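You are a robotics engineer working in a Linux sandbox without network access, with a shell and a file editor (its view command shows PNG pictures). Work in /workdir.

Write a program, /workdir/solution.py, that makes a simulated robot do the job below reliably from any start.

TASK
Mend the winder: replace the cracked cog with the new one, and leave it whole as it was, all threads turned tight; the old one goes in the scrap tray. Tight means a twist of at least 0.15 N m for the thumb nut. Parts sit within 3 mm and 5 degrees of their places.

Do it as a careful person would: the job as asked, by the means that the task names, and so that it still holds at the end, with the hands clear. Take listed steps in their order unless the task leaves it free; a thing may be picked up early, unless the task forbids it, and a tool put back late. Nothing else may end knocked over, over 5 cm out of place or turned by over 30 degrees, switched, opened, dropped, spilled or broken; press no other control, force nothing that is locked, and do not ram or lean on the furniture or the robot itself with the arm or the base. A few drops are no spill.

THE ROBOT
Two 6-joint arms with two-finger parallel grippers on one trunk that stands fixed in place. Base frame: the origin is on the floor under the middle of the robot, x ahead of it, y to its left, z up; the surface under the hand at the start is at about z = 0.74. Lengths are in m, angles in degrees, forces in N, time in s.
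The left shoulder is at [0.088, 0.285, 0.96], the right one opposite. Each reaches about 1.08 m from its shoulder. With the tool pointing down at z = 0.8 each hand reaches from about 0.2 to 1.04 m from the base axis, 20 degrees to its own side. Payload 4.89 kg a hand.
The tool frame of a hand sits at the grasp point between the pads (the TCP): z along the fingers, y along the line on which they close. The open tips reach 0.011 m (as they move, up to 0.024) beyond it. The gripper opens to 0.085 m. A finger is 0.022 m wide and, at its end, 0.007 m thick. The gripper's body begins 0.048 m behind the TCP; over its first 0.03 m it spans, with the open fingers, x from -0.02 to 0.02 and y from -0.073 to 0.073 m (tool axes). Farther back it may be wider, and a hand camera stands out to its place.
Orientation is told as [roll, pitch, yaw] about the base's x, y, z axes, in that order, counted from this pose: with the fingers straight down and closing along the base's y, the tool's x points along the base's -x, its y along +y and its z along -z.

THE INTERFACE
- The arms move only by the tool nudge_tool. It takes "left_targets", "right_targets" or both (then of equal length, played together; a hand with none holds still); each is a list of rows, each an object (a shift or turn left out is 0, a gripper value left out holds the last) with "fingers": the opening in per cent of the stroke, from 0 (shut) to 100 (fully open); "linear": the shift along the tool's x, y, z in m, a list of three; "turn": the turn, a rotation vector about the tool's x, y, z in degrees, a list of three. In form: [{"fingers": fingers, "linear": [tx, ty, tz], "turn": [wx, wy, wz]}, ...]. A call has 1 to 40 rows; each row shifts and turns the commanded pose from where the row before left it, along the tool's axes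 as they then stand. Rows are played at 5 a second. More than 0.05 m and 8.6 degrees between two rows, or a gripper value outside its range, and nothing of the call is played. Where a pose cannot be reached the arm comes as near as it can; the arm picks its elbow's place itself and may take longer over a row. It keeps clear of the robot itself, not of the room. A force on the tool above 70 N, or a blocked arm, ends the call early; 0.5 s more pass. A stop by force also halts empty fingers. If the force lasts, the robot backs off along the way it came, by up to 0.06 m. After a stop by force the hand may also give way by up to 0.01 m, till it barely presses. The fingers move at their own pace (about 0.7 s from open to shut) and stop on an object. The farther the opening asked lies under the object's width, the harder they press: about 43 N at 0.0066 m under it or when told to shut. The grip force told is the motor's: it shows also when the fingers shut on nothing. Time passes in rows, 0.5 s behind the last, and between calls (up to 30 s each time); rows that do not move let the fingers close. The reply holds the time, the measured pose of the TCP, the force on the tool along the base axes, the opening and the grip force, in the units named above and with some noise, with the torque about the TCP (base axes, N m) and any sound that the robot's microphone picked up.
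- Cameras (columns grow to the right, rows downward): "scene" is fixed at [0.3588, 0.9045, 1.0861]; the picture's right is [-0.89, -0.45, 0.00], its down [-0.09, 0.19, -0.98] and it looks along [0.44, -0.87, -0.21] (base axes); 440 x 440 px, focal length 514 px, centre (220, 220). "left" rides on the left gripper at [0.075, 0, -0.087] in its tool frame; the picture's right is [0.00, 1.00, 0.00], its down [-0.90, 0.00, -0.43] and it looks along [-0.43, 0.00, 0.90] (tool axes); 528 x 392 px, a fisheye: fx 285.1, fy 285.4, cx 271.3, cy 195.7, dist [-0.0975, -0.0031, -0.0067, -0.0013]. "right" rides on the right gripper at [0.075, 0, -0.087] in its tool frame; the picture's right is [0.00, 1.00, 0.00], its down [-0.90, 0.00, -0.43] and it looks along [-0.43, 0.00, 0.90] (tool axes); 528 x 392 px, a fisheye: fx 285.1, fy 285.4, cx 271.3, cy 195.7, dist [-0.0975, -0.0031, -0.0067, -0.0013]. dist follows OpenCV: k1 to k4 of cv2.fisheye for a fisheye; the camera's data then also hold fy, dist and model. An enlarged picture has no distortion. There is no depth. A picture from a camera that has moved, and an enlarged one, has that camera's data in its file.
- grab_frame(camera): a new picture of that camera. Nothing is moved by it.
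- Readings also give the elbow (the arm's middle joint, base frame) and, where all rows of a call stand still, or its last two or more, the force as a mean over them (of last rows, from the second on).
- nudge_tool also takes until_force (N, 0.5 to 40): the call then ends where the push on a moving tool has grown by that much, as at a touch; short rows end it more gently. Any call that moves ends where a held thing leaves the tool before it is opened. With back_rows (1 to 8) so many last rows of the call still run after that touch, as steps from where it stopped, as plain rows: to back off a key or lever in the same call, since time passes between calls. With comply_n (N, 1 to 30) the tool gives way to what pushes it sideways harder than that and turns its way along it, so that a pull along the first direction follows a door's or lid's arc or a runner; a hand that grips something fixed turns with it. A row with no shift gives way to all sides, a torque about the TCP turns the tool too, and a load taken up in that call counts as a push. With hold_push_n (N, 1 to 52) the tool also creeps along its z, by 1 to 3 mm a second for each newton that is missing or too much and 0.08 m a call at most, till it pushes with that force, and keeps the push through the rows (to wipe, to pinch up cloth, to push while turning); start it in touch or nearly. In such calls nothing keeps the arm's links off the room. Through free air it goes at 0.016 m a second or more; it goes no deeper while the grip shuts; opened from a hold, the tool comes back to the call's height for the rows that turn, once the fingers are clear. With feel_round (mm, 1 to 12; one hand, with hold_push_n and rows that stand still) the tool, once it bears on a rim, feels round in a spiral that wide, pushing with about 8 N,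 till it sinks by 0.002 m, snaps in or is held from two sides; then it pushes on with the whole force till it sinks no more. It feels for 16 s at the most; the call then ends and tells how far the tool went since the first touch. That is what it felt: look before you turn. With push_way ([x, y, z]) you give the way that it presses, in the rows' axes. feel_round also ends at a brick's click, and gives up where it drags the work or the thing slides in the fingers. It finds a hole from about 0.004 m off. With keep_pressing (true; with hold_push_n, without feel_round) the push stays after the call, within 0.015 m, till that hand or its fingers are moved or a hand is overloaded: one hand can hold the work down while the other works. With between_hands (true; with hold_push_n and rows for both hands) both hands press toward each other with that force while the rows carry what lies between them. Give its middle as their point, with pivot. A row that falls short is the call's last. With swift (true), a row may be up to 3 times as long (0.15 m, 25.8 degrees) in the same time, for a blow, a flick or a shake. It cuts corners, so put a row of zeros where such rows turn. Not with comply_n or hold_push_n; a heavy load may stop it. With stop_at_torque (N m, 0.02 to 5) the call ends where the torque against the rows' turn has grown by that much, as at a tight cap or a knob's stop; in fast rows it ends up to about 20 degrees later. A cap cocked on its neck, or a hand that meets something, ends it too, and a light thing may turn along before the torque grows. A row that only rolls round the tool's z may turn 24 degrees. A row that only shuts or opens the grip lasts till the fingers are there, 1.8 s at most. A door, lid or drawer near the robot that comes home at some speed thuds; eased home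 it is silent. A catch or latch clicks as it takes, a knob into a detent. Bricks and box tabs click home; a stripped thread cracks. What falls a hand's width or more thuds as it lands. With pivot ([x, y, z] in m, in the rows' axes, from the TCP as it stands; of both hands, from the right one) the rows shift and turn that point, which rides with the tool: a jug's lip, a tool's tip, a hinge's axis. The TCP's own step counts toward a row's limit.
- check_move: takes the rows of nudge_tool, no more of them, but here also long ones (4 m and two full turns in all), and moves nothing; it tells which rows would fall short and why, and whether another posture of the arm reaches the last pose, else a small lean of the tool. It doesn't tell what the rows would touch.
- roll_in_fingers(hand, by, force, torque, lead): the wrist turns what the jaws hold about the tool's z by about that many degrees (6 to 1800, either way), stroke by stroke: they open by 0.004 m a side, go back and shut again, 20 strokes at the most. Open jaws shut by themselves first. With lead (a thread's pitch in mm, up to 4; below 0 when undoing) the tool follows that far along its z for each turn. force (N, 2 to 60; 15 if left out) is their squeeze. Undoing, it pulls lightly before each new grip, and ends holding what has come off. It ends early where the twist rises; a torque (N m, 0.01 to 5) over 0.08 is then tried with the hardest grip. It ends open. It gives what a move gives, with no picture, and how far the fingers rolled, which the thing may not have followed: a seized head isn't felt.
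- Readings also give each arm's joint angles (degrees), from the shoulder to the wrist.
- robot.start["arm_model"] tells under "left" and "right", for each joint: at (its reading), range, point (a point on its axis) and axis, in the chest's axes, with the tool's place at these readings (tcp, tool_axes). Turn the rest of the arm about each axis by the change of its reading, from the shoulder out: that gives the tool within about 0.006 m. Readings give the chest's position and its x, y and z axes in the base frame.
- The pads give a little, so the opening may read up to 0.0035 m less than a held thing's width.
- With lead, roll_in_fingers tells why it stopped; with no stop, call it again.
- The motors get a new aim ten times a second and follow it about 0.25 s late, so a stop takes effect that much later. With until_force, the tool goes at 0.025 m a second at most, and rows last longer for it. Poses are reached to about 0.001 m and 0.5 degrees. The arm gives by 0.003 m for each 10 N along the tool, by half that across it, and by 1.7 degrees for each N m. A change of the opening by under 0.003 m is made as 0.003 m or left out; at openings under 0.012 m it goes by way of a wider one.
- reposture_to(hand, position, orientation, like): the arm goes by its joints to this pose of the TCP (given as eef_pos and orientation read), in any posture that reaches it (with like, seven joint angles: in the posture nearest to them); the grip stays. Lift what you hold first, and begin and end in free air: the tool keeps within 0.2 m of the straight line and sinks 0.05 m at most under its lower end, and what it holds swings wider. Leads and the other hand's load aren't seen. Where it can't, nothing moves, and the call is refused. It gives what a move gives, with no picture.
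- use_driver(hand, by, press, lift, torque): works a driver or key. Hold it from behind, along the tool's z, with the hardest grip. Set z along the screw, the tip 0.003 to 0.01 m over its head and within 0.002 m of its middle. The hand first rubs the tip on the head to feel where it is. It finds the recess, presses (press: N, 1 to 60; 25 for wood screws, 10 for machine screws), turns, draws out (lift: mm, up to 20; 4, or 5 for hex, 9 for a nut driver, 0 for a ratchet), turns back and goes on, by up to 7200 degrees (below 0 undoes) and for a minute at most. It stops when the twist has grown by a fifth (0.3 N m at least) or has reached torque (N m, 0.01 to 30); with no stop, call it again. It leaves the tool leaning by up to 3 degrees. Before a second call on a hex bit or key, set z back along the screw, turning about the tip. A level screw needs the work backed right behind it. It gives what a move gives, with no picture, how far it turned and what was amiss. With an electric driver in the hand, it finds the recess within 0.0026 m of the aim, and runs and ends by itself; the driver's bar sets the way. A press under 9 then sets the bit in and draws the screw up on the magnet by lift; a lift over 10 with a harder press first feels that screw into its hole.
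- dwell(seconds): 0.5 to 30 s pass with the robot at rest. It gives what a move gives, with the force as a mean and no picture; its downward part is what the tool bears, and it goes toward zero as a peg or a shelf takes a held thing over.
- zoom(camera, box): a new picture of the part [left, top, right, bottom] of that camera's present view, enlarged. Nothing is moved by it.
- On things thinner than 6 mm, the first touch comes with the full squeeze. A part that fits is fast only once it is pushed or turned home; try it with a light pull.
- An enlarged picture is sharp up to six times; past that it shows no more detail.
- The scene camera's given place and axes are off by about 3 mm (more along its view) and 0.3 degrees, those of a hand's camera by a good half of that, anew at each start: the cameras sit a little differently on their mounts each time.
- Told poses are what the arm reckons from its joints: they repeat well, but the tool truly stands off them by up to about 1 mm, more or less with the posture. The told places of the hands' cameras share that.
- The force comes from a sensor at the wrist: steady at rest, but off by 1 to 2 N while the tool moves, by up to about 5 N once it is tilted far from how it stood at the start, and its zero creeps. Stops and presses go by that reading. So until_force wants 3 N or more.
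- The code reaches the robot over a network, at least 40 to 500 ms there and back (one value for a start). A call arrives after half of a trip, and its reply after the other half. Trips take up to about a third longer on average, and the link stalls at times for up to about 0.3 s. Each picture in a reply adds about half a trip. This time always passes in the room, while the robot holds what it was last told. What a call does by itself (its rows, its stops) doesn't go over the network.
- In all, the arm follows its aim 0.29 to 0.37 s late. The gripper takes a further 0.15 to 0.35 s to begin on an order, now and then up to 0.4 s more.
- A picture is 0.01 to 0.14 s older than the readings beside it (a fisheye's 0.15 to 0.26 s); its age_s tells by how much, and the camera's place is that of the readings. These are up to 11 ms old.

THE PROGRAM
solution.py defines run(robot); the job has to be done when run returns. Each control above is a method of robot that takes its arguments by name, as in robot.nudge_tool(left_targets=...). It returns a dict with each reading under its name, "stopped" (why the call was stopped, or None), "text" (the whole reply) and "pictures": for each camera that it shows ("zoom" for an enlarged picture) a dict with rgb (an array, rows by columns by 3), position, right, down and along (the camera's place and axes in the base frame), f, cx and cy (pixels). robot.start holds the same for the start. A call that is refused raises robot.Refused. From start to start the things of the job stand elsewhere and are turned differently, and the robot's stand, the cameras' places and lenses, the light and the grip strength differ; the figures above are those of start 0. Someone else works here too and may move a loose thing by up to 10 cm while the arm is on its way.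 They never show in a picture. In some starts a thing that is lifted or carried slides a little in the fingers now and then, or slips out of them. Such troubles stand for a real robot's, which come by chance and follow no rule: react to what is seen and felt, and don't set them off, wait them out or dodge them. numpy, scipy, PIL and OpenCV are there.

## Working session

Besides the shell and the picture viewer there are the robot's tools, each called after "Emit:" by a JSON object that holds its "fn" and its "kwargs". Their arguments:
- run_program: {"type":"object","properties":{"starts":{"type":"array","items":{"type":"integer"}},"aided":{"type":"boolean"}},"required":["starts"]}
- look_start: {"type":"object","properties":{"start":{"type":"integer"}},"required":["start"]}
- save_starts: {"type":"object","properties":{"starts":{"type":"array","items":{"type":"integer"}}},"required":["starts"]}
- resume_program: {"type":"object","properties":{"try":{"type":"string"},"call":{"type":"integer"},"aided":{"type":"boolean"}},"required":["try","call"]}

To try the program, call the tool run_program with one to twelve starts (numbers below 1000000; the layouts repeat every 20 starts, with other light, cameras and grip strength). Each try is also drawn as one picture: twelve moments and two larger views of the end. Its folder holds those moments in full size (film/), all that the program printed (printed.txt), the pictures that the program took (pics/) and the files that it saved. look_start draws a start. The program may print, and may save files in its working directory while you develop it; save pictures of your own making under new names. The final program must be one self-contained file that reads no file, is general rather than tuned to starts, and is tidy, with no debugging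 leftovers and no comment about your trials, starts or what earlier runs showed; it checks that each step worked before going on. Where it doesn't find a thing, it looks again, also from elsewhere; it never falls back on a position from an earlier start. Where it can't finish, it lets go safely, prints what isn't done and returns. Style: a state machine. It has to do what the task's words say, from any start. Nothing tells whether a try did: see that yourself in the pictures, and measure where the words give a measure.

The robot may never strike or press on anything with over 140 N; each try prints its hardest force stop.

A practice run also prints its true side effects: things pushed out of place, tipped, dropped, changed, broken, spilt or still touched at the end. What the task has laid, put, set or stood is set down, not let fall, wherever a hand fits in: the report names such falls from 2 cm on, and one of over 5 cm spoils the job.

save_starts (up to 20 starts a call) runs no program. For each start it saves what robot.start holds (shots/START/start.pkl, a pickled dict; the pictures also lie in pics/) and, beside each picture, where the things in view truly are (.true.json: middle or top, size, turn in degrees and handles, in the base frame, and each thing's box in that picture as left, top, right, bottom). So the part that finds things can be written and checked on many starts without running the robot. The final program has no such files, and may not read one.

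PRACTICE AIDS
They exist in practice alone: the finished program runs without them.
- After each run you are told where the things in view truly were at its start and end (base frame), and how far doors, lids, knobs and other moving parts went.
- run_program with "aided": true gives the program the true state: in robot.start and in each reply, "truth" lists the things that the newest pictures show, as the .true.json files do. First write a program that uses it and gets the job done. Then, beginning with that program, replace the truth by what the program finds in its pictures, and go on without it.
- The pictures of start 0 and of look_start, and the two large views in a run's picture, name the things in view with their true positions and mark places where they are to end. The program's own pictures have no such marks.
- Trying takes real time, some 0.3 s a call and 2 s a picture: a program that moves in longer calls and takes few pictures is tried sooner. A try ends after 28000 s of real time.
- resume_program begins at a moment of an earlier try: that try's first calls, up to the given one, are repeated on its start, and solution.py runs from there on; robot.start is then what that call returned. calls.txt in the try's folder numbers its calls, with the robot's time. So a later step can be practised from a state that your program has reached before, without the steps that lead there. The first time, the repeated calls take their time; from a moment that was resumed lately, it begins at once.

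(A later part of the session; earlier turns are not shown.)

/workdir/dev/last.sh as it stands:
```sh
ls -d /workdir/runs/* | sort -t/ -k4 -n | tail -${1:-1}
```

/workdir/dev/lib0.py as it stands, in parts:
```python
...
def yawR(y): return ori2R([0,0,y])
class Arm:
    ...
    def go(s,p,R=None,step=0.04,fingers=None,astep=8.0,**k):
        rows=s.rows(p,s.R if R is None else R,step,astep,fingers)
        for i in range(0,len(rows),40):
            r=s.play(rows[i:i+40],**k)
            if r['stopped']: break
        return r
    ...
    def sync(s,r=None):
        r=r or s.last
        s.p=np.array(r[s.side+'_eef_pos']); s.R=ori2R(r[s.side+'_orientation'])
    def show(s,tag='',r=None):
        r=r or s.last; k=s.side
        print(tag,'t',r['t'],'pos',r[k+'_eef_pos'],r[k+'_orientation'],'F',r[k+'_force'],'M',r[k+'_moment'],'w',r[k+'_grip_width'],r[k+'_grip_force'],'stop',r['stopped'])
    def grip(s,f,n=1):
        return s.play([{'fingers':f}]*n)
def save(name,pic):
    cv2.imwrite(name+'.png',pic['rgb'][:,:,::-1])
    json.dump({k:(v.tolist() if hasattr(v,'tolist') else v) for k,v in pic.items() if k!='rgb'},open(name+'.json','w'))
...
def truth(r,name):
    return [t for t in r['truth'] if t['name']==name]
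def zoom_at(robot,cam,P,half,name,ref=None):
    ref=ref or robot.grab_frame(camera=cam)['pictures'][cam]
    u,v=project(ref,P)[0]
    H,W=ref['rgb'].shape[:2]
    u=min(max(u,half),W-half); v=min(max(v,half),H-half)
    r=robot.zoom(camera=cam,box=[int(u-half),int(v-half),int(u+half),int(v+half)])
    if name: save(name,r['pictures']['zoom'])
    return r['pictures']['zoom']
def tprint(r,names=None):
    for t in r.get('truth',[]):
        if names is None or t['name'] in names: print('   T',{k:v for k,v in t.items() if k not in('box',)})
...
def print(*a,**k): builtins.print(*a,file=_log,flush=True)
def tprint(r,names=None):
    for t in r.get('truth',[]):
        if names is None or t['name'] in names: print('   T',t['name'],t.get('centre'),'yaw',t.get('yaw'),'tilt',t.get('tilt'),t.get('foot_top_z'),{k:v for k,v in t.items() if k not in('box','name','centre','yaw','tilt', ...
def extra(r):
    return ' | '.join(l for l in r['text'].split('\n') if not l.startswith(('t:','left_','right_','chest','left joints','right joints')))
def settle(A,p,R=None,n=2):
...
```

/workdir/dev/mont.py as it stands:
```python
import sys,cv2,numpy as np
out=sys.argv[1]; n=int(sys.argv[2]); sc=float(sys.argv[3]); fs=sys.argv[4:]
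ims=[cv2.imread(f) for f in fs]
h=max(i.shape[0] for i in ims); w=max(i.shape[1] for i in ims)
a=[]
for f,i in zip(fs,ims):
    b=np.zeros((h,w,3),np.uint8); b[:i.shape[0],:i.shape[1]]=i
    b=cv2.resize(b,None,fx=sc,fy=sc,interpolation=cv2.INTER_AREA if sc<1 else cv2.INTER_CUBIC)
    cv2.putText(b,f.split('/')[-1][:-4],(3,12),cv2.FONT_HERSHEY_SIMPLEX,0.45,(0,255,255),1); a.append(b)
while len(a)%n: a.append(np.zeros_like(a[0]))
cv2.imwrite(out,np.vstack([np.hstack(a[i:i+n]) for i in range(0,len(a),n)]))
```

View /workdir/out/m.png

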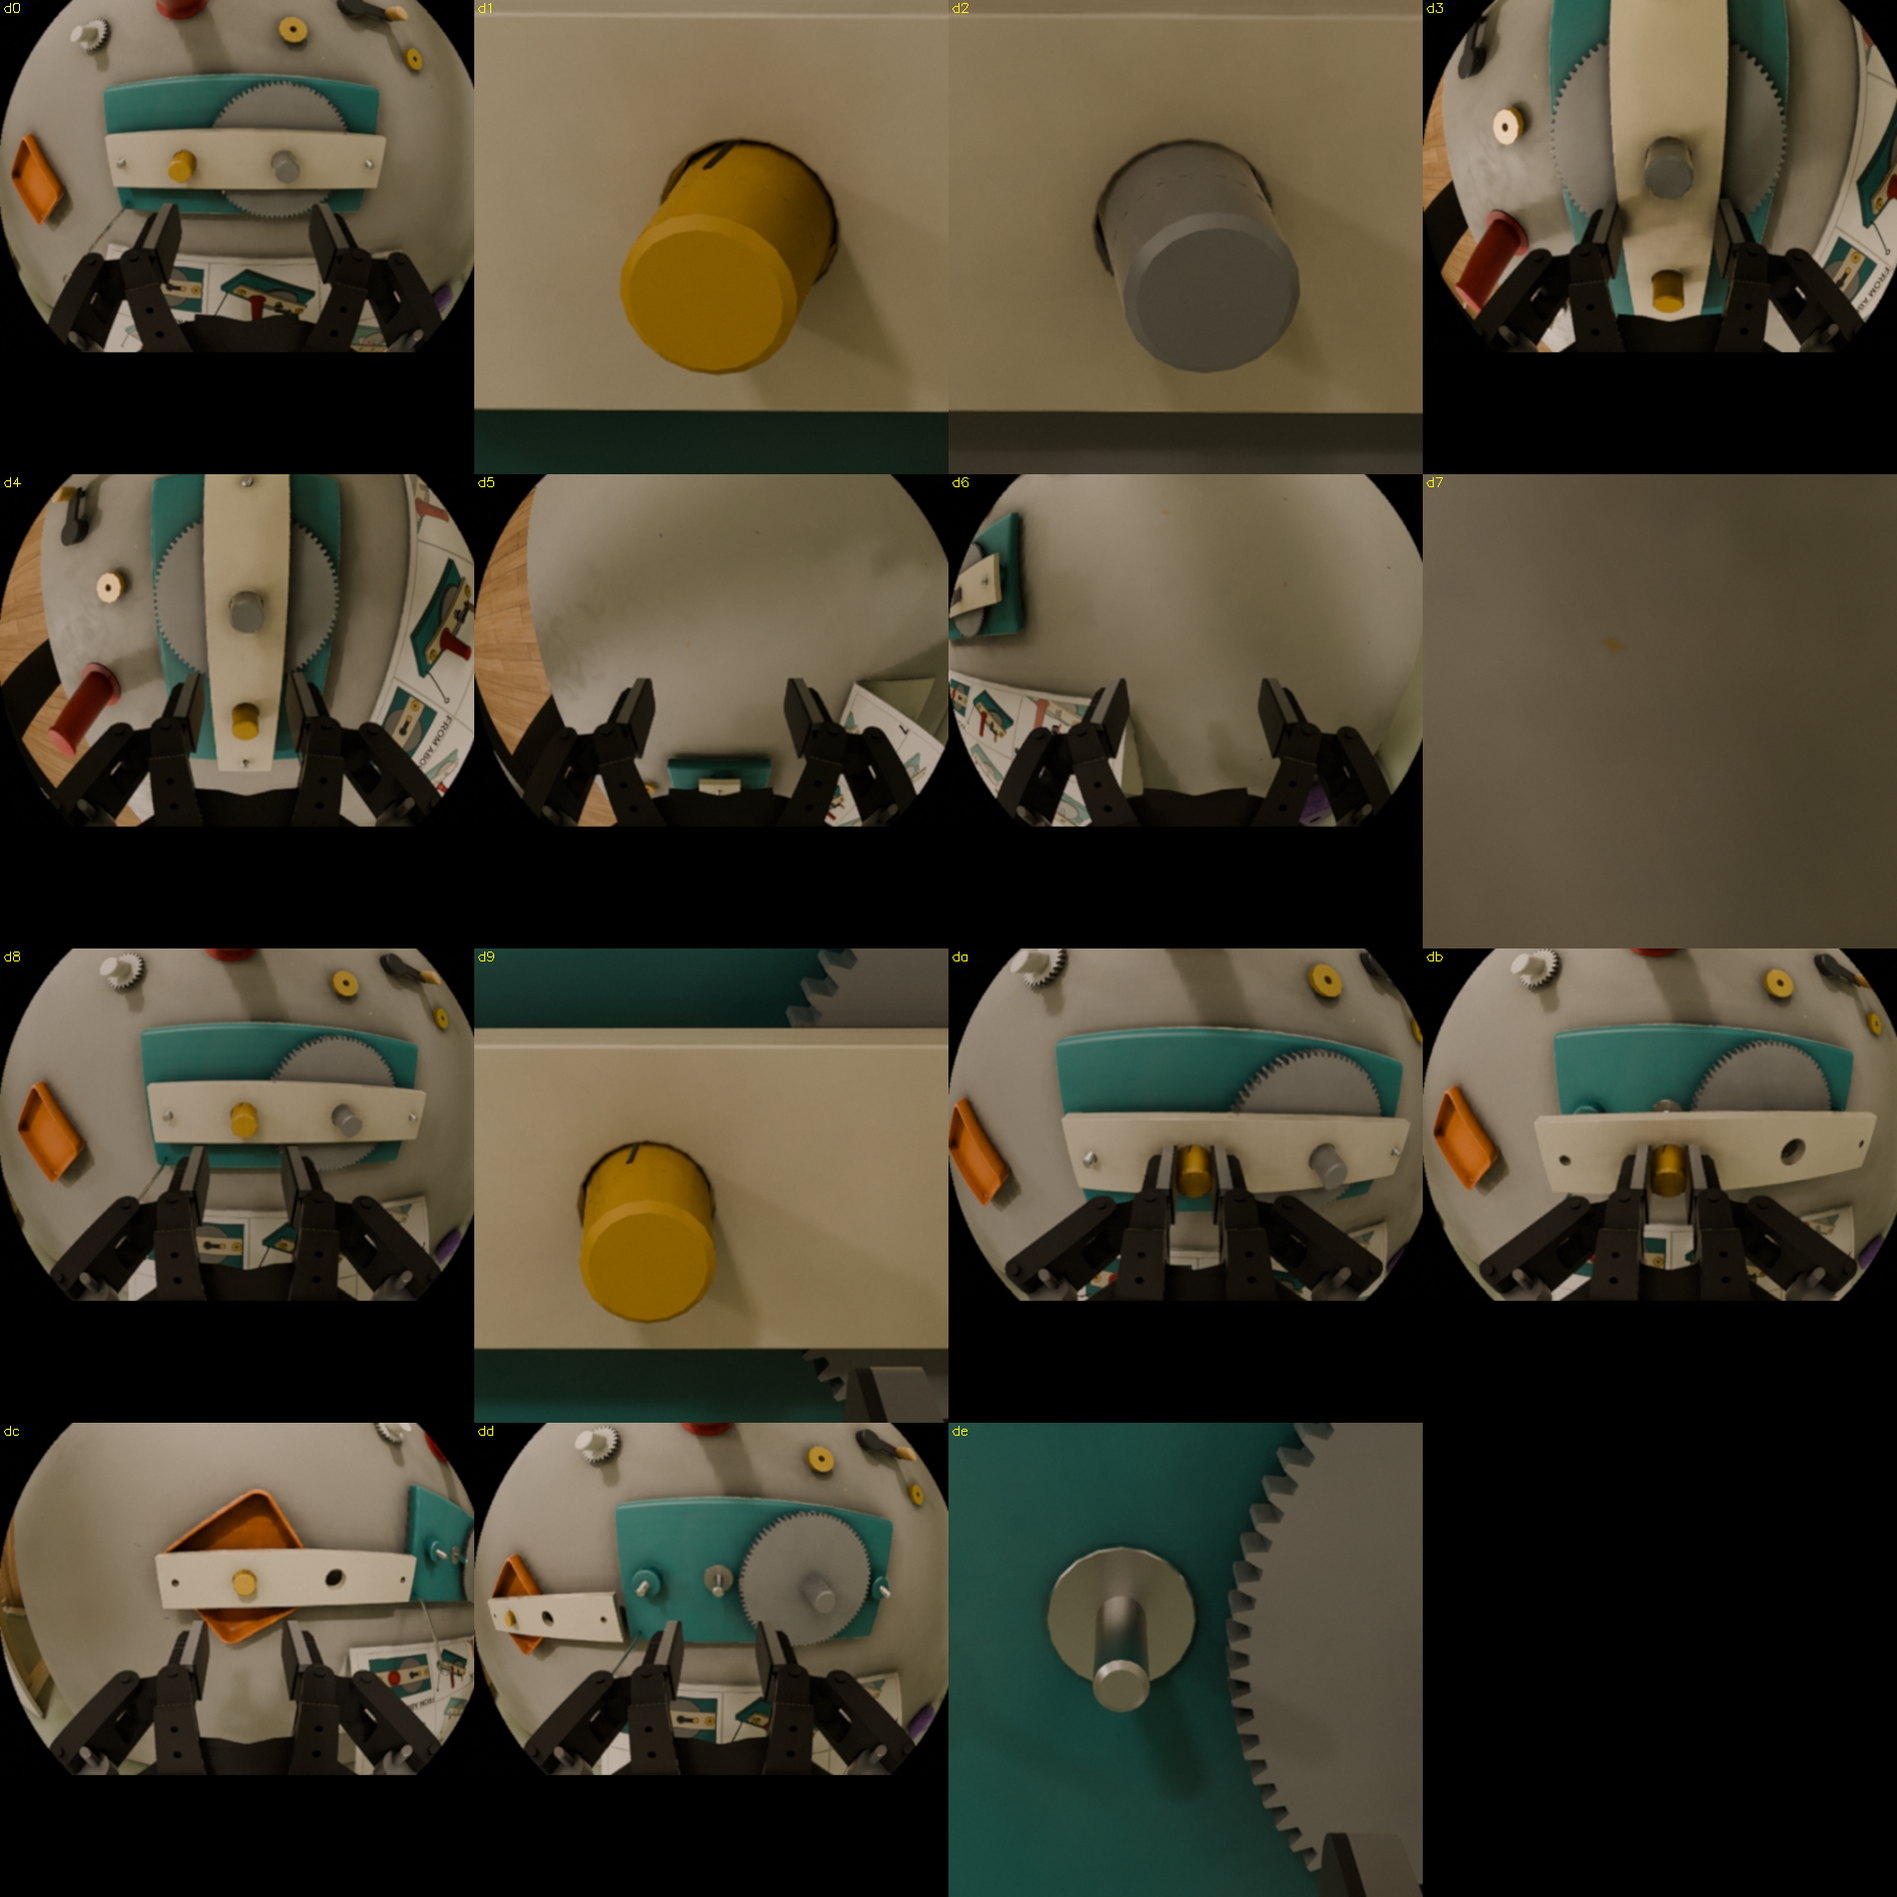

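```bash
cd /workdir; cat > dev/e5.py <<'E'
def run(robot):
    L=Arm(robot,'left')
    def pic(n):
        r=robot.grab_frame(camera='left'); save(n,r['pictures']['left']); return r
    L.go([0.6,0.3,0.9],yawR(0))
    L.go([0.7,0.255,0.85],yawR(-90),fingers=80)
    for i in range(4):
        L.go([0.7,0.258,0.85],fingers=80)
        L.go([0.7,0.258,0.7985],step=0.02); settle(L,[0.7,0.258,0.7985]); L.show('at cover')
        L.grip(0); L.show('grip')
        L.go(L.p+[0,0,0.045],step=0.005); L.show('pull'); print(extra(L.last))
        r=pic('d4'); tprint(r,['gear cover','large gear','cracked cog'])
        L.grip(0);L.show()
        if L.last['left_grip_width']>0.045: break
    L.go([0.7,0.255,0.85]); L.go([0.7,0.56,0.85]); L.show(); L.go([0.7,0.56,0.775])
    L.go([0.7,0.56,0.755],step=0.002,until_force=4); L.show('down')
    L.grip(80); L.go(L.p+[0,0,0.1]); r=pic('d5'); tprint(r,['gear cover'])
    L.go([0.73,0.56,0.86],yawR(0)); ref=pic('d6')['pictures']['left']
    zoom_at(robot,'left',[0.7,0.555,0.749],70,'d7',ref)
    L.go([0.7,0.212,0.87],yawR(0),fingers=45); settle(L,[0.7,0.212,0.87]); ref=pic('d8')['pictures']['left']
    zoom_at(robot,'left',[0.7,0.222,0.78],50,'d9',ref)
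    L.go([0.7,0.212,0.812],step=0.02); settle(L,[0.7,0.212,0.812]); L.grip(0); L.show('grip cog'); pic('da')
    L.go(L.p+[0,0,0.04],step=0.005); L.show('pull')
    r=pic('db'); tprint(r,['large gear','cracked cog'])
    L.go([0.738,-0.049,0.85]); L.go([0.738,-0.049,0.80])
    L.go([0.738,-0.049,0.775],step=0.002,until_force=4); L.show('down')
    L.grip(45); L.go(L.p+[0,0,0.08]); r=pic('dc'); tprint(r,['cracked cog'])
E
cat dev/lib0.py dev/e5.py > solution.py
```

```text
(no output)
```

Emit:
{"fn": "resume_program", "kwargs": {"try": "006_start0", "call": 90, "aided": true}}

```text
start 0: the program ran to its end; ended at 580 s after 38 calls; force stops 0; side effects: none; picture: runs/008_start0/film.png
truly, at the start (base frame, m): large gear middle [0.7, 0.29, 0.785], turned -90.0 degrees; cog middle [0.569, 0.102, 0.761], turned -102.0 degrees; gear cover middle [0.7, 0.26, 0.78], turned -90.0 degrees; yarn core middle [0.7, 0.212, 0.841], turned -90.0 degrees; thumb nut middle [0.7, 0.367, 0.79], turned -90.0 degrees; thumb nut middle [0.7, 0.154, 0.79], turned -90.0 degrees; crank middle [0.7, 0.307, 0.819], turned -90.0 degrees; cracked cog middle [0.7, 0.212, 0.785], turned -90.0 degrees; scrap top [0.738, -0.049, 0.744], turned -56.0 degrees; winder base middle [0.703, 0.243, 0.811], turned -90.0 degrees; scrap tray middle [0.738, -0.049, 0.752], turned -56.0 degrees
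truly, at the end (base frame, m): large gear middle [0.699, 0.29, 0.785], turned -90.0 degrees; cog middle [0.569, 0.102, 0.761], turned -102.0 degrees; gear cover middle [0.699, 0.562, 0.744], turned -90.0 degrees; yarn core middle [0.55, 0.201, 0.787], turned -90.0 degrees; thumb nut middle [0.59, 0.441, 0.745], turned -84.0 degrees; thumb nut middle [0.589, 0.301, 0.745], turned -123.0 degrees; crank middle [0.55, 0.377, 0.764], turned -90.0 degrees; cracked cog middle [0.738, -0.049, 0.765], turned -90.0 degrees; scrap top [0.738, -0.049, 0.744], turned -56.0 degrees; scrap tray middle [0.738, -0.049, 0.752], turned -56.0 degrees; winder base middle [0.703, 0.243, 0.811], turned -90.0 degrees; leaflet middle [0.939, 0.281, 0.873], turned -92.0 degrees
```

```bash
cd /workdir; cd $(sh dev/last.sh); pwd; cat log.txt; tail -1 calls.txt; python3 ../../dev/mont.py ../../out/m.png 3 0.9 d[45679a].png
```

```text
/workdir/runs/008_start0
at cover t 533.8 pos [0.6999, 0.2573, 0.7981] [0.0, 0.0, -89.7] F [0.6, -0.3, 0.0] M [0.09, 0.13, 0.01] w 0.068 0.0 stop None
grip t 536.1 pos [0.6999, 0.2574, 0.7983] [0.0, 0.0, -89.7] F [0.6, -0.5, 0.4] M [0.24, 0.15, 0.03] w 0.0481 42.3 stop None
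pull t 538.8 pos [0.6998, 0.2573, 0.8437] [0.0, 0.0, -89.7] F [-0.2, -0.7, -2.1] M [0.15, -0.02, -0.02] w 0.0481 42.6 stop None

   T large gear [0.699, 0.29, 0.785] yaw -90.0 tilt 0 [0.764, 0.806] 
   T gear cover [0.7, 0.26, 0.826] yaw -90.0 tilt 0 [0.821, 0.831] 
   T cracked cog [0.7, 0.212, 0.785] yaw -90.0 tilt 0 [0.764, 0.806] 
 t 540.3 pos [0.6999, 0.2573, 0.8438] [0.0, 0.0, -89.7] F [-0.3, -1.0, -1.5] M [0.2, -0.03, -0.01] w 0.0481 42.4 stop None
 t 544.8 pos [0.6986, 0.5585, 0.8501] [0.0, 0.0, -89.7] F [-0.3, -0.4, -0.7] M [0.1, -0.03, -0.01] w 0.0481 42.4 stop None
down t 549.3 pos [0.699, 0.56, 0.7626] [0.1, 0.0, -89.7] F [-0.2, 0.5, -0.6] M [-0.06, -0.01, -0.01] w 0.0481 42.0 stop stopped in row 8 (left hand): the force on the tool changed by as much as was asked; the commanded pose now lies on the row's line, as far along as the tool got
   T gear cover [0.699, 0.562, 0.744] yaw -90.0 tilt 0 [0.74, 0.749] 
grip cog t 568.0 pos [0.7003, 0.2118, 0.8114] [-0.1, 0.1, 0.2] F [-0.2, 0.1, -0.4] M [-0.05, -0.03, -0.01] w 0.0181 43.2 stop None
pull t 570.9 pos [0.7002, 0.2119, 0.8519] [-0.1, 0.1, 0.2] F [-0.1, 0.2, -0.6] M [0.03, 0.01, 0.0] w 0.0181 42.6 stop None
   T large gear [0.699, 0.29, 0.785] yaw -90.0 tilt 0 [0.764, 0.806] 
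   T cracked cog [0.7, 0.212, 0.826] yaw -90.0 tilt 0 [0.804, 0.847] 
down t 577.0 pos [0.7383, -0.0495, 0.7914] [-0.1, 0.1, 0.2] F [-0.6, 0.2, -0.2] M [0.01, -0.05, 0.01] w 0.0181 42.6 stop stopped in row 7 (left hand): the force on the tool changed by as much as was asked; the commanded pose now lies on the row's line, as far along as the tool got
   T cracked cog [0.738, -0.049, 0.765] yaw -90.0 tilt 0 [0.744, 0.786] 
128 580.0 s grab_frame
```

View /workdir/out/m.png

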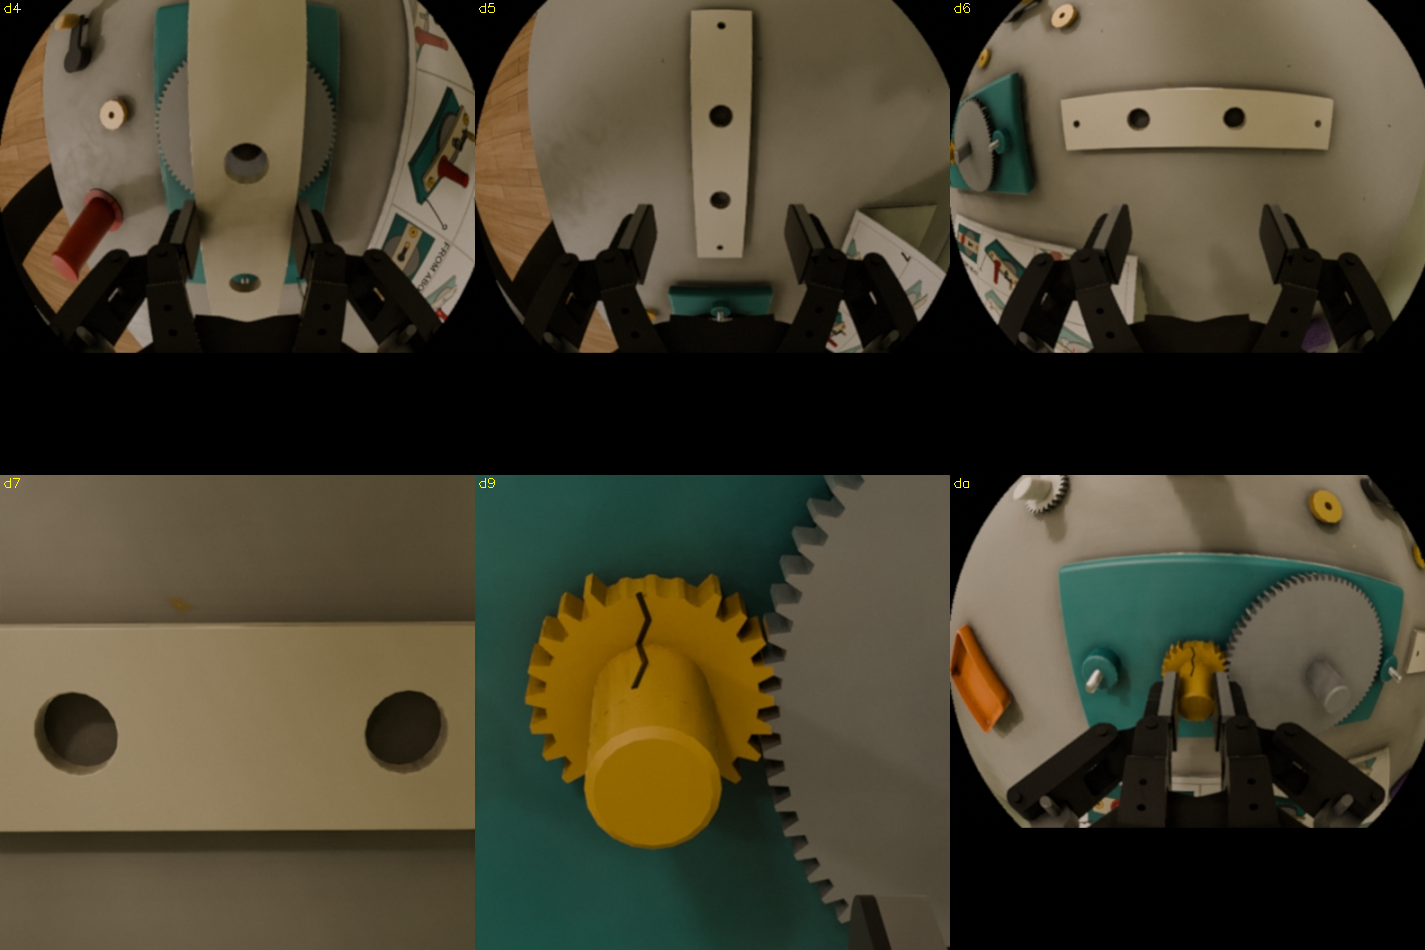

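```bash
cd /workdir; cat > dev/e6.py <<'E'
def run(robot):
    L=Arm(robot,'left')
    def pic(n):
        r=robot.grab_frame(camera='left'); save(n,r['pictures']['left']); return r
    L.go([0.569,0.102,0.87],yawR(0),fingers=45)
    L.go([0.569,0.102,0.788],step=0.02); settle(L,[0.569,0.102,0.788]); L.grip(0); L.show('grip cog')
    L.go([0.569,0.102,0.85]); L.go([0.7,0.212,0.85]); 
    r=pic('e0'); tprint(r,['cog'])
    zoom_at(robot,'left',[0.7,0.212,0.81],50,'e1',r['pictures']['left'])
    for dx,dy in [(0,0),(1,0),(2,0),(3,0),(-1,0),(-2,0),(0,-1),(0,-2),(0,1),(0,2),(0,0)]:
        p=np.array([0.7+dx/1e3,0.212+dy/1e3,0.842]); L.go(p); settle(L,p)
        L.go(p-[0,0,0.036],step=0.002,until_force=6); L.show(f'ins {dx} {dy}')
        if (dx,dy)==(0,0): r=pic('e2'); tprint(r,['cog'])
        L.go(L.p*[1,1,0]+[0,0,0.842],step=0.01)
    L.go(p-[0,0,0.036],step=0.002,until_force=10); L.show('final')
    L.grip(45); L.go(L.p+[0,0,0.06]); r=pic('e3'); tprint(r,['cog','large gear'])
    zoom_at(robot,'left',[0.7,0.222,0.78],50,'e4',r['pictures']['left'])
    L.go([0.699,0.56,0.86],yawR(-90),fingers=80)
    L.go([0.699,0.56,0.763],step=0.02); settle(L,[0.699,0.56,0.763]); L.grip(0); L.show('grip cover')
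    L.go([0.699,0.56,0.85]); L.go([0.7,0.258,0.85]); r=pic('e5'); tprint(r,['gear cover'])
    for dx,dy in [(0,0),(1,0),(2,0),(3,0),(-1,0),(-2,0),(0,-1),(0,-2),(0,1),(0,2),(0,0)]:
        p=np.array([0.7+dx/1e3,0.258+dy/1e3,0.835]); L.go(p); settle(L,p)
        L.go(p-[0,0,0.042],step=0.002,until_force=6); L.show(f'ins {dx} {dy}')
        if (dx,dy)==(0,0): r=pic('e6'); tprint(r,['gear cover'])
        L.go(L.p*[1,1,0]+[0,0,0.835],step=0.01)
    L.go(p-[0,0,0.042],step=0.002,until_force=10); L.show('final')
    L.grip(80); L.go(L.p+[0,0,0.06]); r=pic('e7'); tprint(r,['cog','large gear','gear cover'])
E
cat dev/lib0.py dev/e6.py > solution.py; tail -3 runs/008_start0/calls.txt
```

```text
126 578.5 s nudge_tool
127 579.8 s nudge_tool
128 580.0 s grab_frame
```

Emit:
{"fn": "resume_program", "kwargs": {"try": "008_start0", "call": 127, "aided": true}}

```text
start 0: the program ran to its end; ended at 810 s after 138 calls; force stops 1, the hardest at 70 N; side effects: none; picture: runs/009_start0/film.png
truly, at the start (base frame, m): large gear middle [0.7, 0.29, 0.785], turned -90.0 degrees; cog middle [0.569, 0.102, 0.761], turned -102.0 degrees; gear cover middle [0.7, 0.26, 0.78], turned -90.0 degrees; yarn core middle [0.7, 0.212, 0.841], turned -90.0 degrees; thumb nut middle [0.7, 0.367, 0.79], turned -90.0 degrees; thumb nut middle [0.7, 0.154, 0.79], turned -90.0 degrees; crank middle [0.7, 0.307, 0.819], turned -90.0 degrees; cracked cog middle [0.7, 0.212, 0.785], turned -90.0 degrees; scrap top [0.738, -0.049, 0.744], turned -56.0 degrees; winder base middle [0.703, 0.243, 0.811], turned -90.0 degrees; scrap tray middle [0.738, -0.049, 0.752], turned -56.0 degrees
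truly, at the end (base frame, m): large gear middle [0.714, 0.301, 0.785], turned -70.0 degrees; cog middle [0.685, 0.209, 0.788], turned -106.0 degrees; gear cover middle [0.71, 0.431, 0.771], turned -88.0 degrees; yarn core middle [0.55, 0.201, 0.787], turned -90.0 degrees; thumb nut middle [0.59, 0.441, 0.745], turned -84.0 degrees; thumb nut middle [0.589, 0.301, 0.745], turned -123.0 degrees; crank middle [0.55, 0.377, 0.764], turned -90.0 degrees; cracked cog middle [0.72, 0.223, 0.785], turned -98.0 degrees; scrap top [0.738, -0.049, 0.744], turned -56.0 degrees; winder base middle [0.72, 0.254, 0.811], turned -86.0 degrees; leaflet middle [0.939, 0.281, 0.873], turned -92.0 degrees; scrap tray middle [0.738, -0.049, 0.752], turned -56.0 degrees
```

```bash
cd /workdir; cd $(sh dev/last.sh); pwd; sed 's/stop stopped in row \([0-9]*\).*/STOP \1/' log.txt; tail -2 calls.txt; python3 ../../dev/mont.py ../../out/m.png 4 0.8 e?.png
```

```text
/workdir/runs/009_start0
grip cog t 587.0 pos [0.5682, 0.1021, 0.7873] [0.1, -0.1, 0.1] F [-0.2, 0.2, 0.2] M [0.02, -0.02, 0.0] w 0.0175 43.0 stop None
   T cog [0.694, 0.209, 0.825] yaw -106.0 tilt 15 [0.799, 0.851] 
ins 0 0 t 596.2 pos [0.7009, 0.2134, 0.8353] [0.3, 0.3, 0.0] F [-6.5, -3.7, -1.6] M [-0.02, 0.18, -0.01] w 0.0175 42.7 STOP 6
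   T cog [0.698, 0.214, 0.809] yaw -106.0 tilt 16 [0.783, 0.836] 
ins 1 0 t 603.6 pos [0.7005, 0.2111, 0.8306] [0.1, 0.0, -0.1] F [-1.3, 0.0, 2.1] M [0.03, -0.08, 0.02] w 0.0175 42.3 STOP 10
ins 2 0 t 610.7 pos [0.7015, 0.2132, 0.8307] [0.2, 0.0, 0.0] F [-3.6, -1.3, 0.2] M [0.05, 0.03, 0.02] w 0.0175 42.5 STOP 9
ins 3 0 t 616.8 pos [0.7033, 0.2108, 0.8405] [0.1, -0.1, 0.0] F [-4.7, -1.9, -0.2] M [0.0, 0.04, 0.0] w 0.0175 42.8 STOP 4
ins -1 0 t 624.3 pos [0.6991, 0.2124, 0.8247] [0.1, 0.0, -0.1] F [-0.7, 0.1, 0.3] M [0.0, -0.07, 0.0] w 0.0175 42.8 STOP 12
ins -2 0 t 629.8 pos [0.6983, 0.2119, 0.8248] [0.1, 0.0, -0.1] F [-0.2, 0.4, 1.2] M [-0.04, -0.04, -0.01] w 0.0175 42.4 STOP 11
ins 0 -1 t 637.1 pos [0.7003, 0.2115, 0.83] [0.1, 0.0, -0.1] F [-0.9, 0.3, 0.1] M [-0.02, -0.06, 0.01] w 0.0175 42.7 STOP 9
ins 0 -2 t 644.8 pos [0.6999, 0.2103, 0.8249] [0.1, 0.0, -0.1] F [-0.6, -0.7, 1.3] M [0.13, -0.04, 0.0] w 0.0175 43.0 STOP 12
ins 0 1 t 651.8 pos [0.7001, 0.2128, 0.8295] [0.1, 0.0, -0.1] F [-1.0, 0.1, 0.2] M [0.0, -0.07, 0.02] w 0.0175 42.4 STOP 9
ins 0 2 t 659.4 pos [0.6993, 0.2146, 0.8248] [0.1, 0.0, -0.1] F [-0.5, 0.4, 1.2] M [-0.02, -0.06, 0.03] w 0.0175 43.2 STOP 11
ins 0 0 t 667.0 pos [0.7, 0.2118, 0.8249] [0.1, 0.0, -0.1] F [-0.7, 0.2, 0.5] M [-0.01, -0.05, 0.01] w 0.0175 42.3 STOP 11
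   T cog [0.698, 0.212, 0.799] yaw -106.0 tilt 16 [0.773, 0.825] 
final t 671.6 pos [0.7001, 0.2117, 0.8295] [0.2, -0.2, 0.0] F [-0.6, -0.3, -0.6] M [0.09, -0.01, 0.0] w 0.0175 43.4 STOP 11
   T large gear [0.714, 0.3, 0.785] yaw -86.0 tilt 0 [0.764, 0.806] 
   T cog [0.685, 0.209, 0.788] yaw -106.0 tilt 24 [0.759, 0.817] 
grip cover t 684.9 pos [0.6989, 0.5601, 0.7644] [-0.1, 0.1, -90.1] F [-0.5, -0.2, 3.9] M [-0.06, -0.02, -0.03] w 0.0 34.4 stop None
   T gear cover [0.71, 0.42, 0.778] yaw -88.0 tilt 16 [0.74, 0.816] 
ins 0 0 t 697.6 pos [0.6997, 0.2579, 0.7974] [-0.2, 0.2, -89.6] F [-1.0, 0.4, 0.3] M [-0.01, -0.08, 0.0] w 0.0 34.7 STOP 21
   T gear cover [0.71, 0.421, 0.778] yaw -88.0 tilt 16 [0.74, 0.816] 
ins 1 0 t 708.1 pos [0.702, 0.2582, 0.7976] [-0.1, 0.2, -89.6] F [-0.4, 0.2, 0.8] M [0.02, -0.05, 0.01] w 0.0 35.0 STOP 21
ins 2 0 t 718.1 pos [0.7029, 0.2579, 0.7975] [-0.1, 0.2, -89.6] F [-0.3, -0.1, 1.2] M [0.07, -0.01, -0.01] w 0.0 34.1 STOP 21
ins 3 0 t 728.2 pos [0.7035, 0.2576, 0.7975] [-0.1, 0.2, -89.6] F [-0.8, 0.4, 1.1] M [-0.01, -0.03, 0.02] w 0.0 34.4 STOP 21
ins -1 0 t 738.4 pos [0.6986, 0.2579, 0.7974] [-0.2, 0.2, -89.6] F [-0.5, 0.0, 0.4] M [0.02, -0.08, 0.01] w 0.0 34.6 STOP 21
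ins -2 0 t 748.3 pos [0.6976, 0.2574, 0.7977] [-0.1, 0.2, -89.6] F [-1.1, -0.5, 1.0] M [0.1, -0.1, 0.03] w 0.0 34.4 STOP 21
ins 0 -1 t 758.4 pos [0.6998, 0.2565, 0.7974] [-0.2, 0.2, -89.6] F [-0.9, -0.4, 0.4] M [0.08, -0.13, 0.0] w 0.0 34.9 STOP 21
ins 0 -2 t 768.4 pos [0.7002, 0.2554, 0.7973] [-0.1, 0.2, -89.6] F [-0.5, 0.2, 0.7] M [0.0, -0.06, 0.0] w 0.0 34.4 STOP 21
ins 0 1 t 778.5 pos [0.6989, 0.2592, 0.7977] [-0.2, 0.2, -89.6] F [-0.8, 0.4, 1.2] M [0.0, -0.13, 0.01] w 0.0 34.5 STOP 21
ins 0 2 t 788.6 pos [0.7002, 0.2595, 0.7977] [-0.1, 0.2, -89.6] F [-0.7, 0.4, 0.6] M [0.0, -0.09, 0.0] w 0.0 34.2 STOP 21
ins 0 0 t 798.7 pos [0.6998, 0.2581, 0.7974] [-0.2, 0.2, -89.6] F [-0.5, -0.1, 0.6] M [0.06, -0.02, 0.01] w 0.0 34.6 STOP 21
   T gear cover [0.71, 0.431, 0.771] yaw -88.0 tilt 12 [0.74, 0.801] 
final t 806.4 pos [0.6997, 0.2578, 0.7974] [-0.2, 0.2, -89.6] F [-1.3, 0.2, 0.4] M [0.03, -0.19, 0.0] w 0.0 35.0 STOP 22
   T large gear [0.714, 0.301, 0.785] yaw -70.0 tilt 0 [0.764, 0.806] 
   T cog [0.685, 0.209, 0.788] yaw -106.0 tilt 24 [0.759, 0.817] 
   T gear cover [0.71, 0.431, 0.771] yaw -88.0 tilt 12 [0.74, 0.801] 
264 809.6 s nudge_tool
265 809.8 s grab_frame
```

View /workdir/out/m.png

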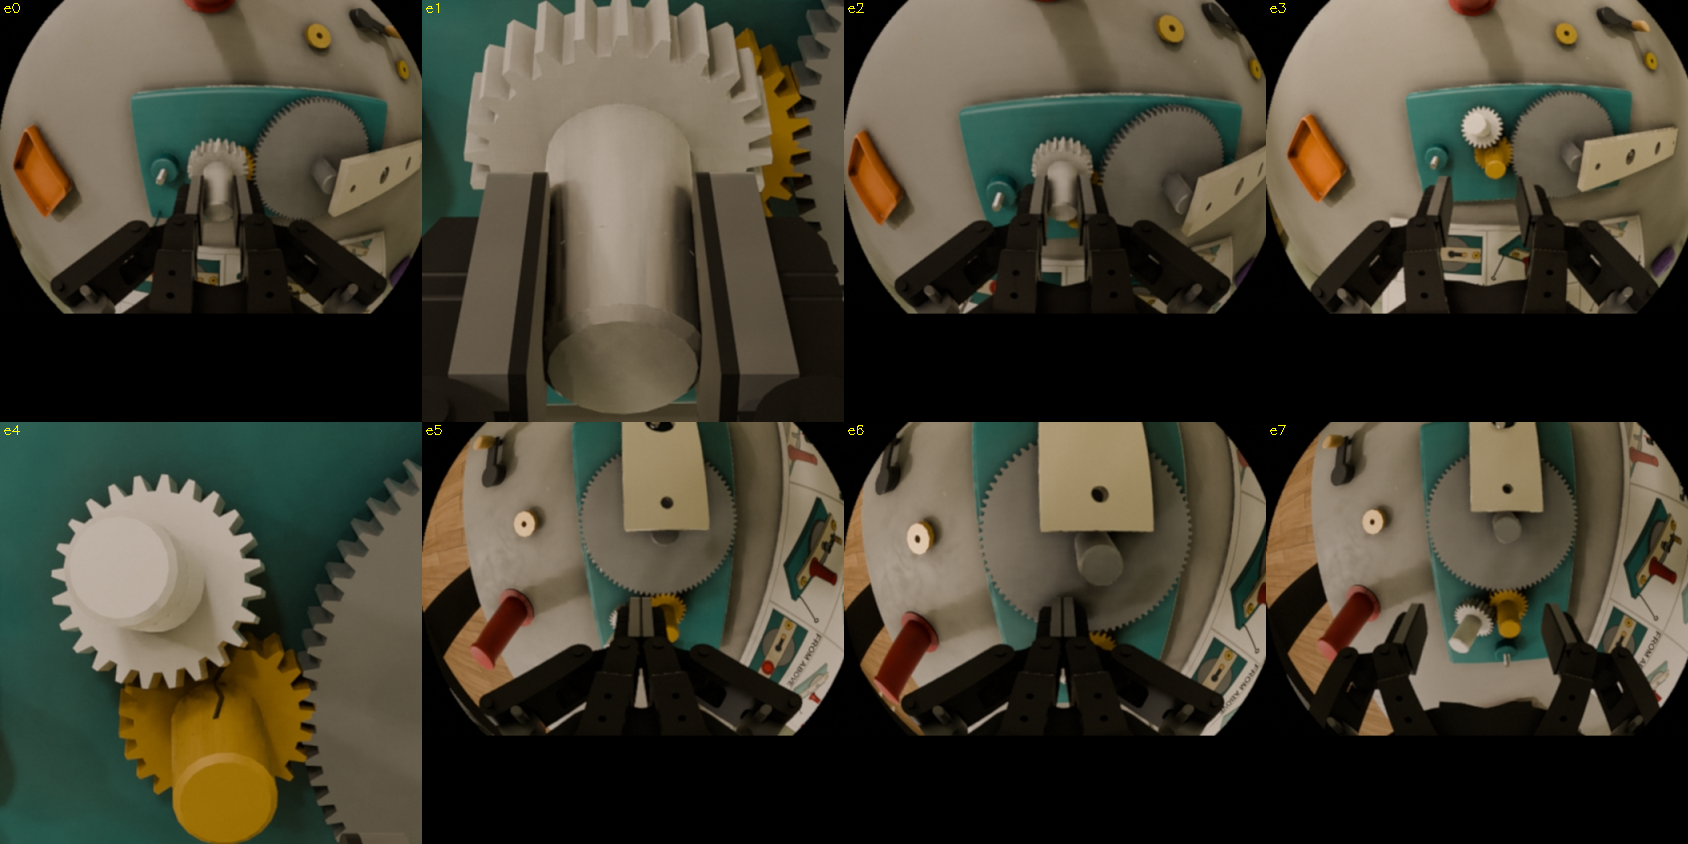

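```bash
cd /workdir; paste <(sed -n 88,130p runs/008_start0/calls.txt) <(sed -n 88,130p runs/009_start0/calls.txt) <(sed -n 88,130p runs/007_start0/calls.txt); ls runs/009_start0/film runs/009_start0/pics | head -60 | tr '\n' ' '
```

```text
88 521.2 s nudge_tool	88 521.2 s nudge_tool	88 521.7 s nudge_tool
89 522.9 s nudge_tool	89 522.9 s nudge_tool	89 523.2 s nudge_tool
90 524.5 s nudge_tool	90 524.5 s nudge_tool	90 524.5 s nudge_tool
91 525.8 s nudge_tool	91 525.8 s nudge_tool	91 525.8 s nudge_tool
92 529.1 s nudge_tool	92 529.1 s nudge_tool	92 528.1 s nudge_tool
93 530.1 s nudge_tool	93 530.1 s nudge_tool	93 529.4 s nudge_tool
94 531.6 s nudge_tool	94 531.6 s nudge_tool	94 531.3 s nudge_tool
95 532.7 s nudge_tool	95 532.7 s nudge_tool	95 531.6 s grab_frame
96 533.8 s nudge_tool	96 533.8 s nudge_tool	96 532.0 s zoom
97 536.1 s nudge_tool	97 536.1 s nudge_tool	97 532.4 s zoom
98 538.8 s nudge_tool	98 538.8 s nudge_tool	98 535.9 s nudge_tool
99 539.1 s grab_frame	99 539.1 s grab_frame	99 537.4 s nudge_tool
100 540.3 s nudge_tool	100 540.3 s nudge_tool	100 538.4 s nudge_tool
101 541.4 s nudge_tool	101 541.4 s nudge_tool	101 539.5 s nudge_tool
102 544.8 s nudge_tool	102 543.4 s nudge_tool	102 541.6 s nudge_tool
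103 546.9 s nudge_tool	103 544.8 s nudge_tool	103 541.9 s grab_frame
104 549.3 s nudge_tool	104 546.2 s nudge_tool	104 543.1 s nudge_tool
105 550.8 s nudge_tool	105 548.2 s nudge_tool	105 544.2 s nudge_tool
106 552.3 s nudge_tool	106 549.7 s nudge_tool	106 545.3 s nudge_tool
107 552.6 s grab_frame	107 550.0 s grab_frame	107 546.6 s nudge_tool
108 556.0 s nudge_tool	108 553.5 s nudge_tool	108 547.6 s nudge_tool
109 556.3 s grab_frame	109 553.7 s grab_frame	109 548.7 s nudge_tool
110 556.7 s zoom	110 554.1 s zoom	110 549.8 s nudge_tool
111 559.5 s nudge_tool	111 557.0 s nudge_tool	111 550.9 s nudge_tool
112 560.8 s nudge_tool	112 558.0 s nudge_tool	112 551.2 s grab_frame
113 561.8 s nudge_tool	113 559.1 s nudge_tool	113 552.1 s nudge_tool
114 562.1 s grab_frame	114 559.4 s grab_frame	114 554.6 s nudge_tool
115 562.5 s zoom	115 559.8 s zoom	115 556.1 s nudge_tool
116 564.1 s nudge_tool	116 561.4 s nudge_tool	116 558.4 s nudge_tool
117 565.2 s nudge_tool	117 562.5 s nudge_tool	117 560.4 s nudge_tool
118 566.3 s nudge_tool	118 563.6 s nudge_tool	118 561.9 s nudge_tool
119 568.0 s nudge_tool	119 565.3 s nudge_tool	119 562.2 s grab_frame
120 568.2 s grab_frame	120 565.5 s grab_frame	120 565.6 s nudge_tool
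121 570.9 s nudge_tool	121 568.2 s nudge_tool	121 565.9 s grab_frame
122 571.1 s grab_frame	122 568.4 s grab_frame	122 566.3 s zoom
123 573.6 s nudge_tool	123 570.9 s nudge_tool	123 569.1 s nudge_tool
124 574.9 s nudge_tool	124 572.1 s nudge_tool	124 570.2 s nudge_tool
125 577.0 s nudge_tool	125 575.6 s nudge_tool	125 571.3 s nudge_tool
126 578.5 s nudge_tool	126 577.3 s nudge_tool	126 571.5 s grab_frame
127 579.8 s nudge_tool	127 578.6 s nudge_tool	127 572.0 s zoom
128 580.0 s grab_frame	128 581.3 s nudge_tool	128 573.8 s nudge_tool
	129 583.2 s nudge_tool	129 574.8 s nudge_tool
	130 584.3 s nudge_tool	130 575.9 s nudge_tool
runs/009_start0/film: 00_523s.png 01_553s.png 02_583s.png 03_583s.png 04_614s.png 05_647s.png 06_682s.png 07_718s.png 08_758s.png 09_758s.png 10_799s.png 11_810s.png  runs/009_start0/pics: 163_left.json 163_left.png 164_zoom.json 164_zoom.png 169_left.json 169_left.png 220_left.json 220_left.png 225_left.json 225_left.png 226_zoom.json 226_zoom.png 235_left.json 235_left.png 240_left.json 240_left.png 294_left.json 294_left.png 299_left.json 299_left.png 
```

View /workdir/runs/009_start0/film.png

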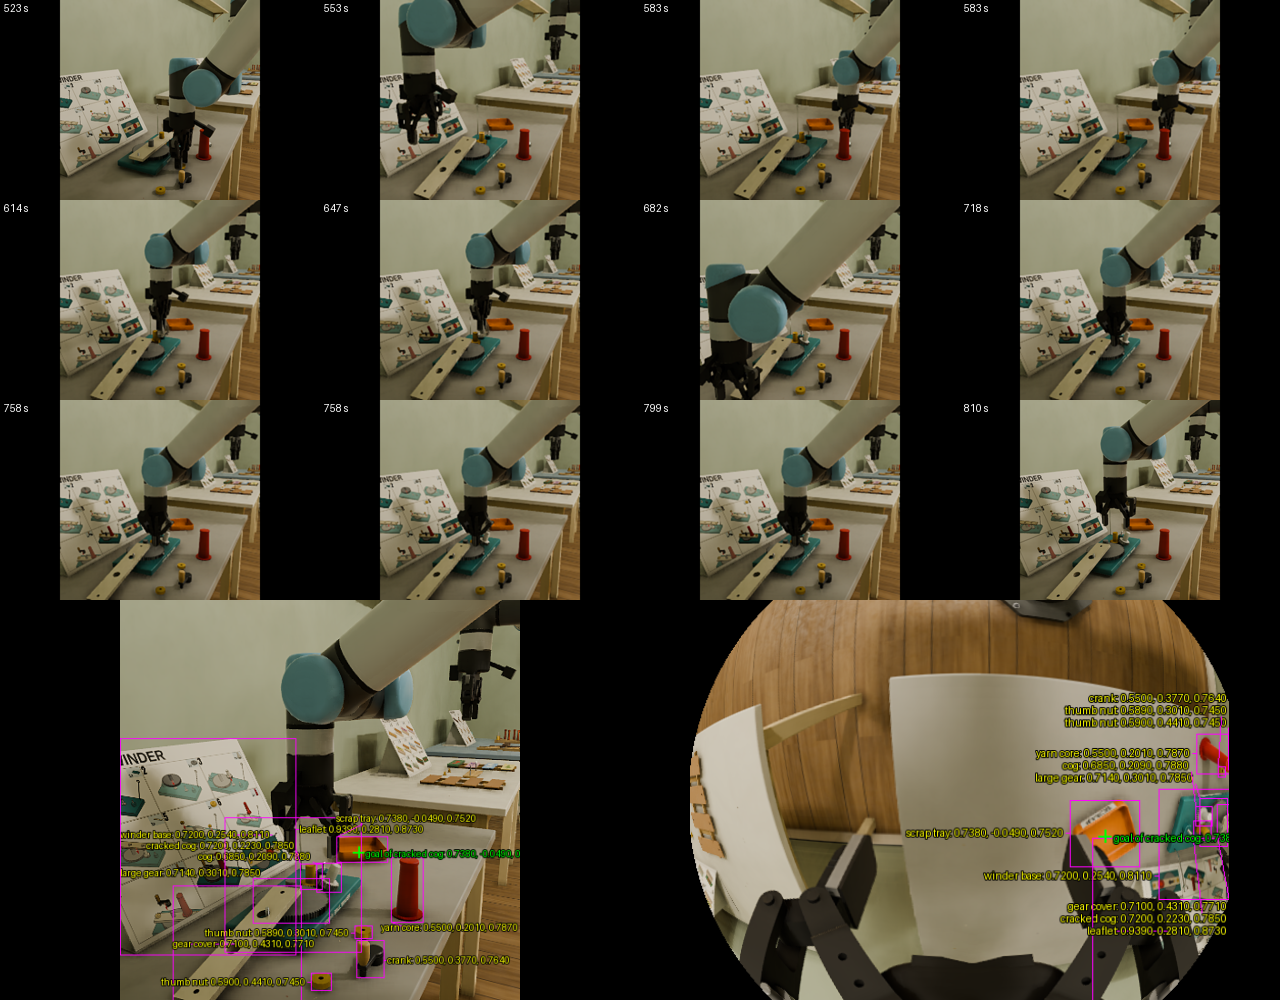

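```bash
cd /workdir; cat > dev/e7.py <<'E'
def run(robot):
    L=Arm(robot,'left'); Rr=Arm(robot,'right')
    c=np.array(truth(robot.start,'gear cover')[0]['centre'])
    Rr.go([0.5,-0.45,1.05])
    def T(name,r=None):
        r=r or robot.grab_frame(camera='left')
        t=truth(r,name)
        return t[0] if t else None
    def cyc(name,hub,zg,yaw,op,park,n):
        L.go([*hub,0.95],yawR(yaw),fingers=op); L.go([*hub,zg],step=0.03)
        for i in range(n):
            L.grip(0); w0=L.last['left_grip_width']; t0=T(name); p0=np.array(L.last['left_eef_pos']); tt=L.last['t']
            if t0 is None: print('not seen'); break
            h=0.04 if i==0 else 0.07
            for k,p in enumerate([[*L.p[:2],L.p[2]+h],[*park,L.p[2]+h],[park[0]+0.05,park[1],L.p[2]+h],[*park,L.p[2]+h]]):
                r=L.go(p,step=0.02)
                t=T(name,r)
                d=np.array(t['centre'])-t0['centre']-(np.array(r['left_eef_pos'])-p0)
                lost=r['left_grip_width']<w0-0.002 or r['stopped']
                if lost or k==3 or np.abs(d).max()>0.0015: print(name,i,k,'held %.1f'%(r['t']-tt),'d',np.round(d*1e3,1),'tilt',t['tilt'],'yaw',t['yaw'],'w',r['left_grip_width'],extra(r))
                if lost: break
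            if lost:
                L.sync(); L.grip(op,5); L.go([*L.p[:2],0.93]); t=T(name); print('LOST',name,t)
                if t is None or t['tilt']>5 or t['foot_top_z'][0]>0.745: return
                off=np.array([0,-0.017]) if name=='crank' else 0
                hub=np.array(t['centre'][:2])+off
                L.go([*hub,0.93]); L.go([*hub,zt],step=0.03) if i else L.go([*hub,zg-0.0545],step=0.03)
                zt=L.p[2]
                continue
            zt=L.p[2]-(t['foot_top_z'][0]-0.74)
            L.go([*park,zt+0.004],step=0.02); L.go([*park,zt-0.004],step=0.002,until_force=4)
            L.grip(op); 
            zt=zg-0.0545
            L.go([*park,zt])
        L.go([*L.p[:2],0.95])
    cyc('crank',c[:2]+[0,0.03],0.822,-90,60,c[:2]+[-0.1,0.3],6)
    cyc('yarn core',c[:2]+[0,-0.048],0.86,0,80,c[:2]+[-0.15,0.14],6)
E
cat dev/lib0.py dev/e7.py > solution.py
```

```text
(no output)
```

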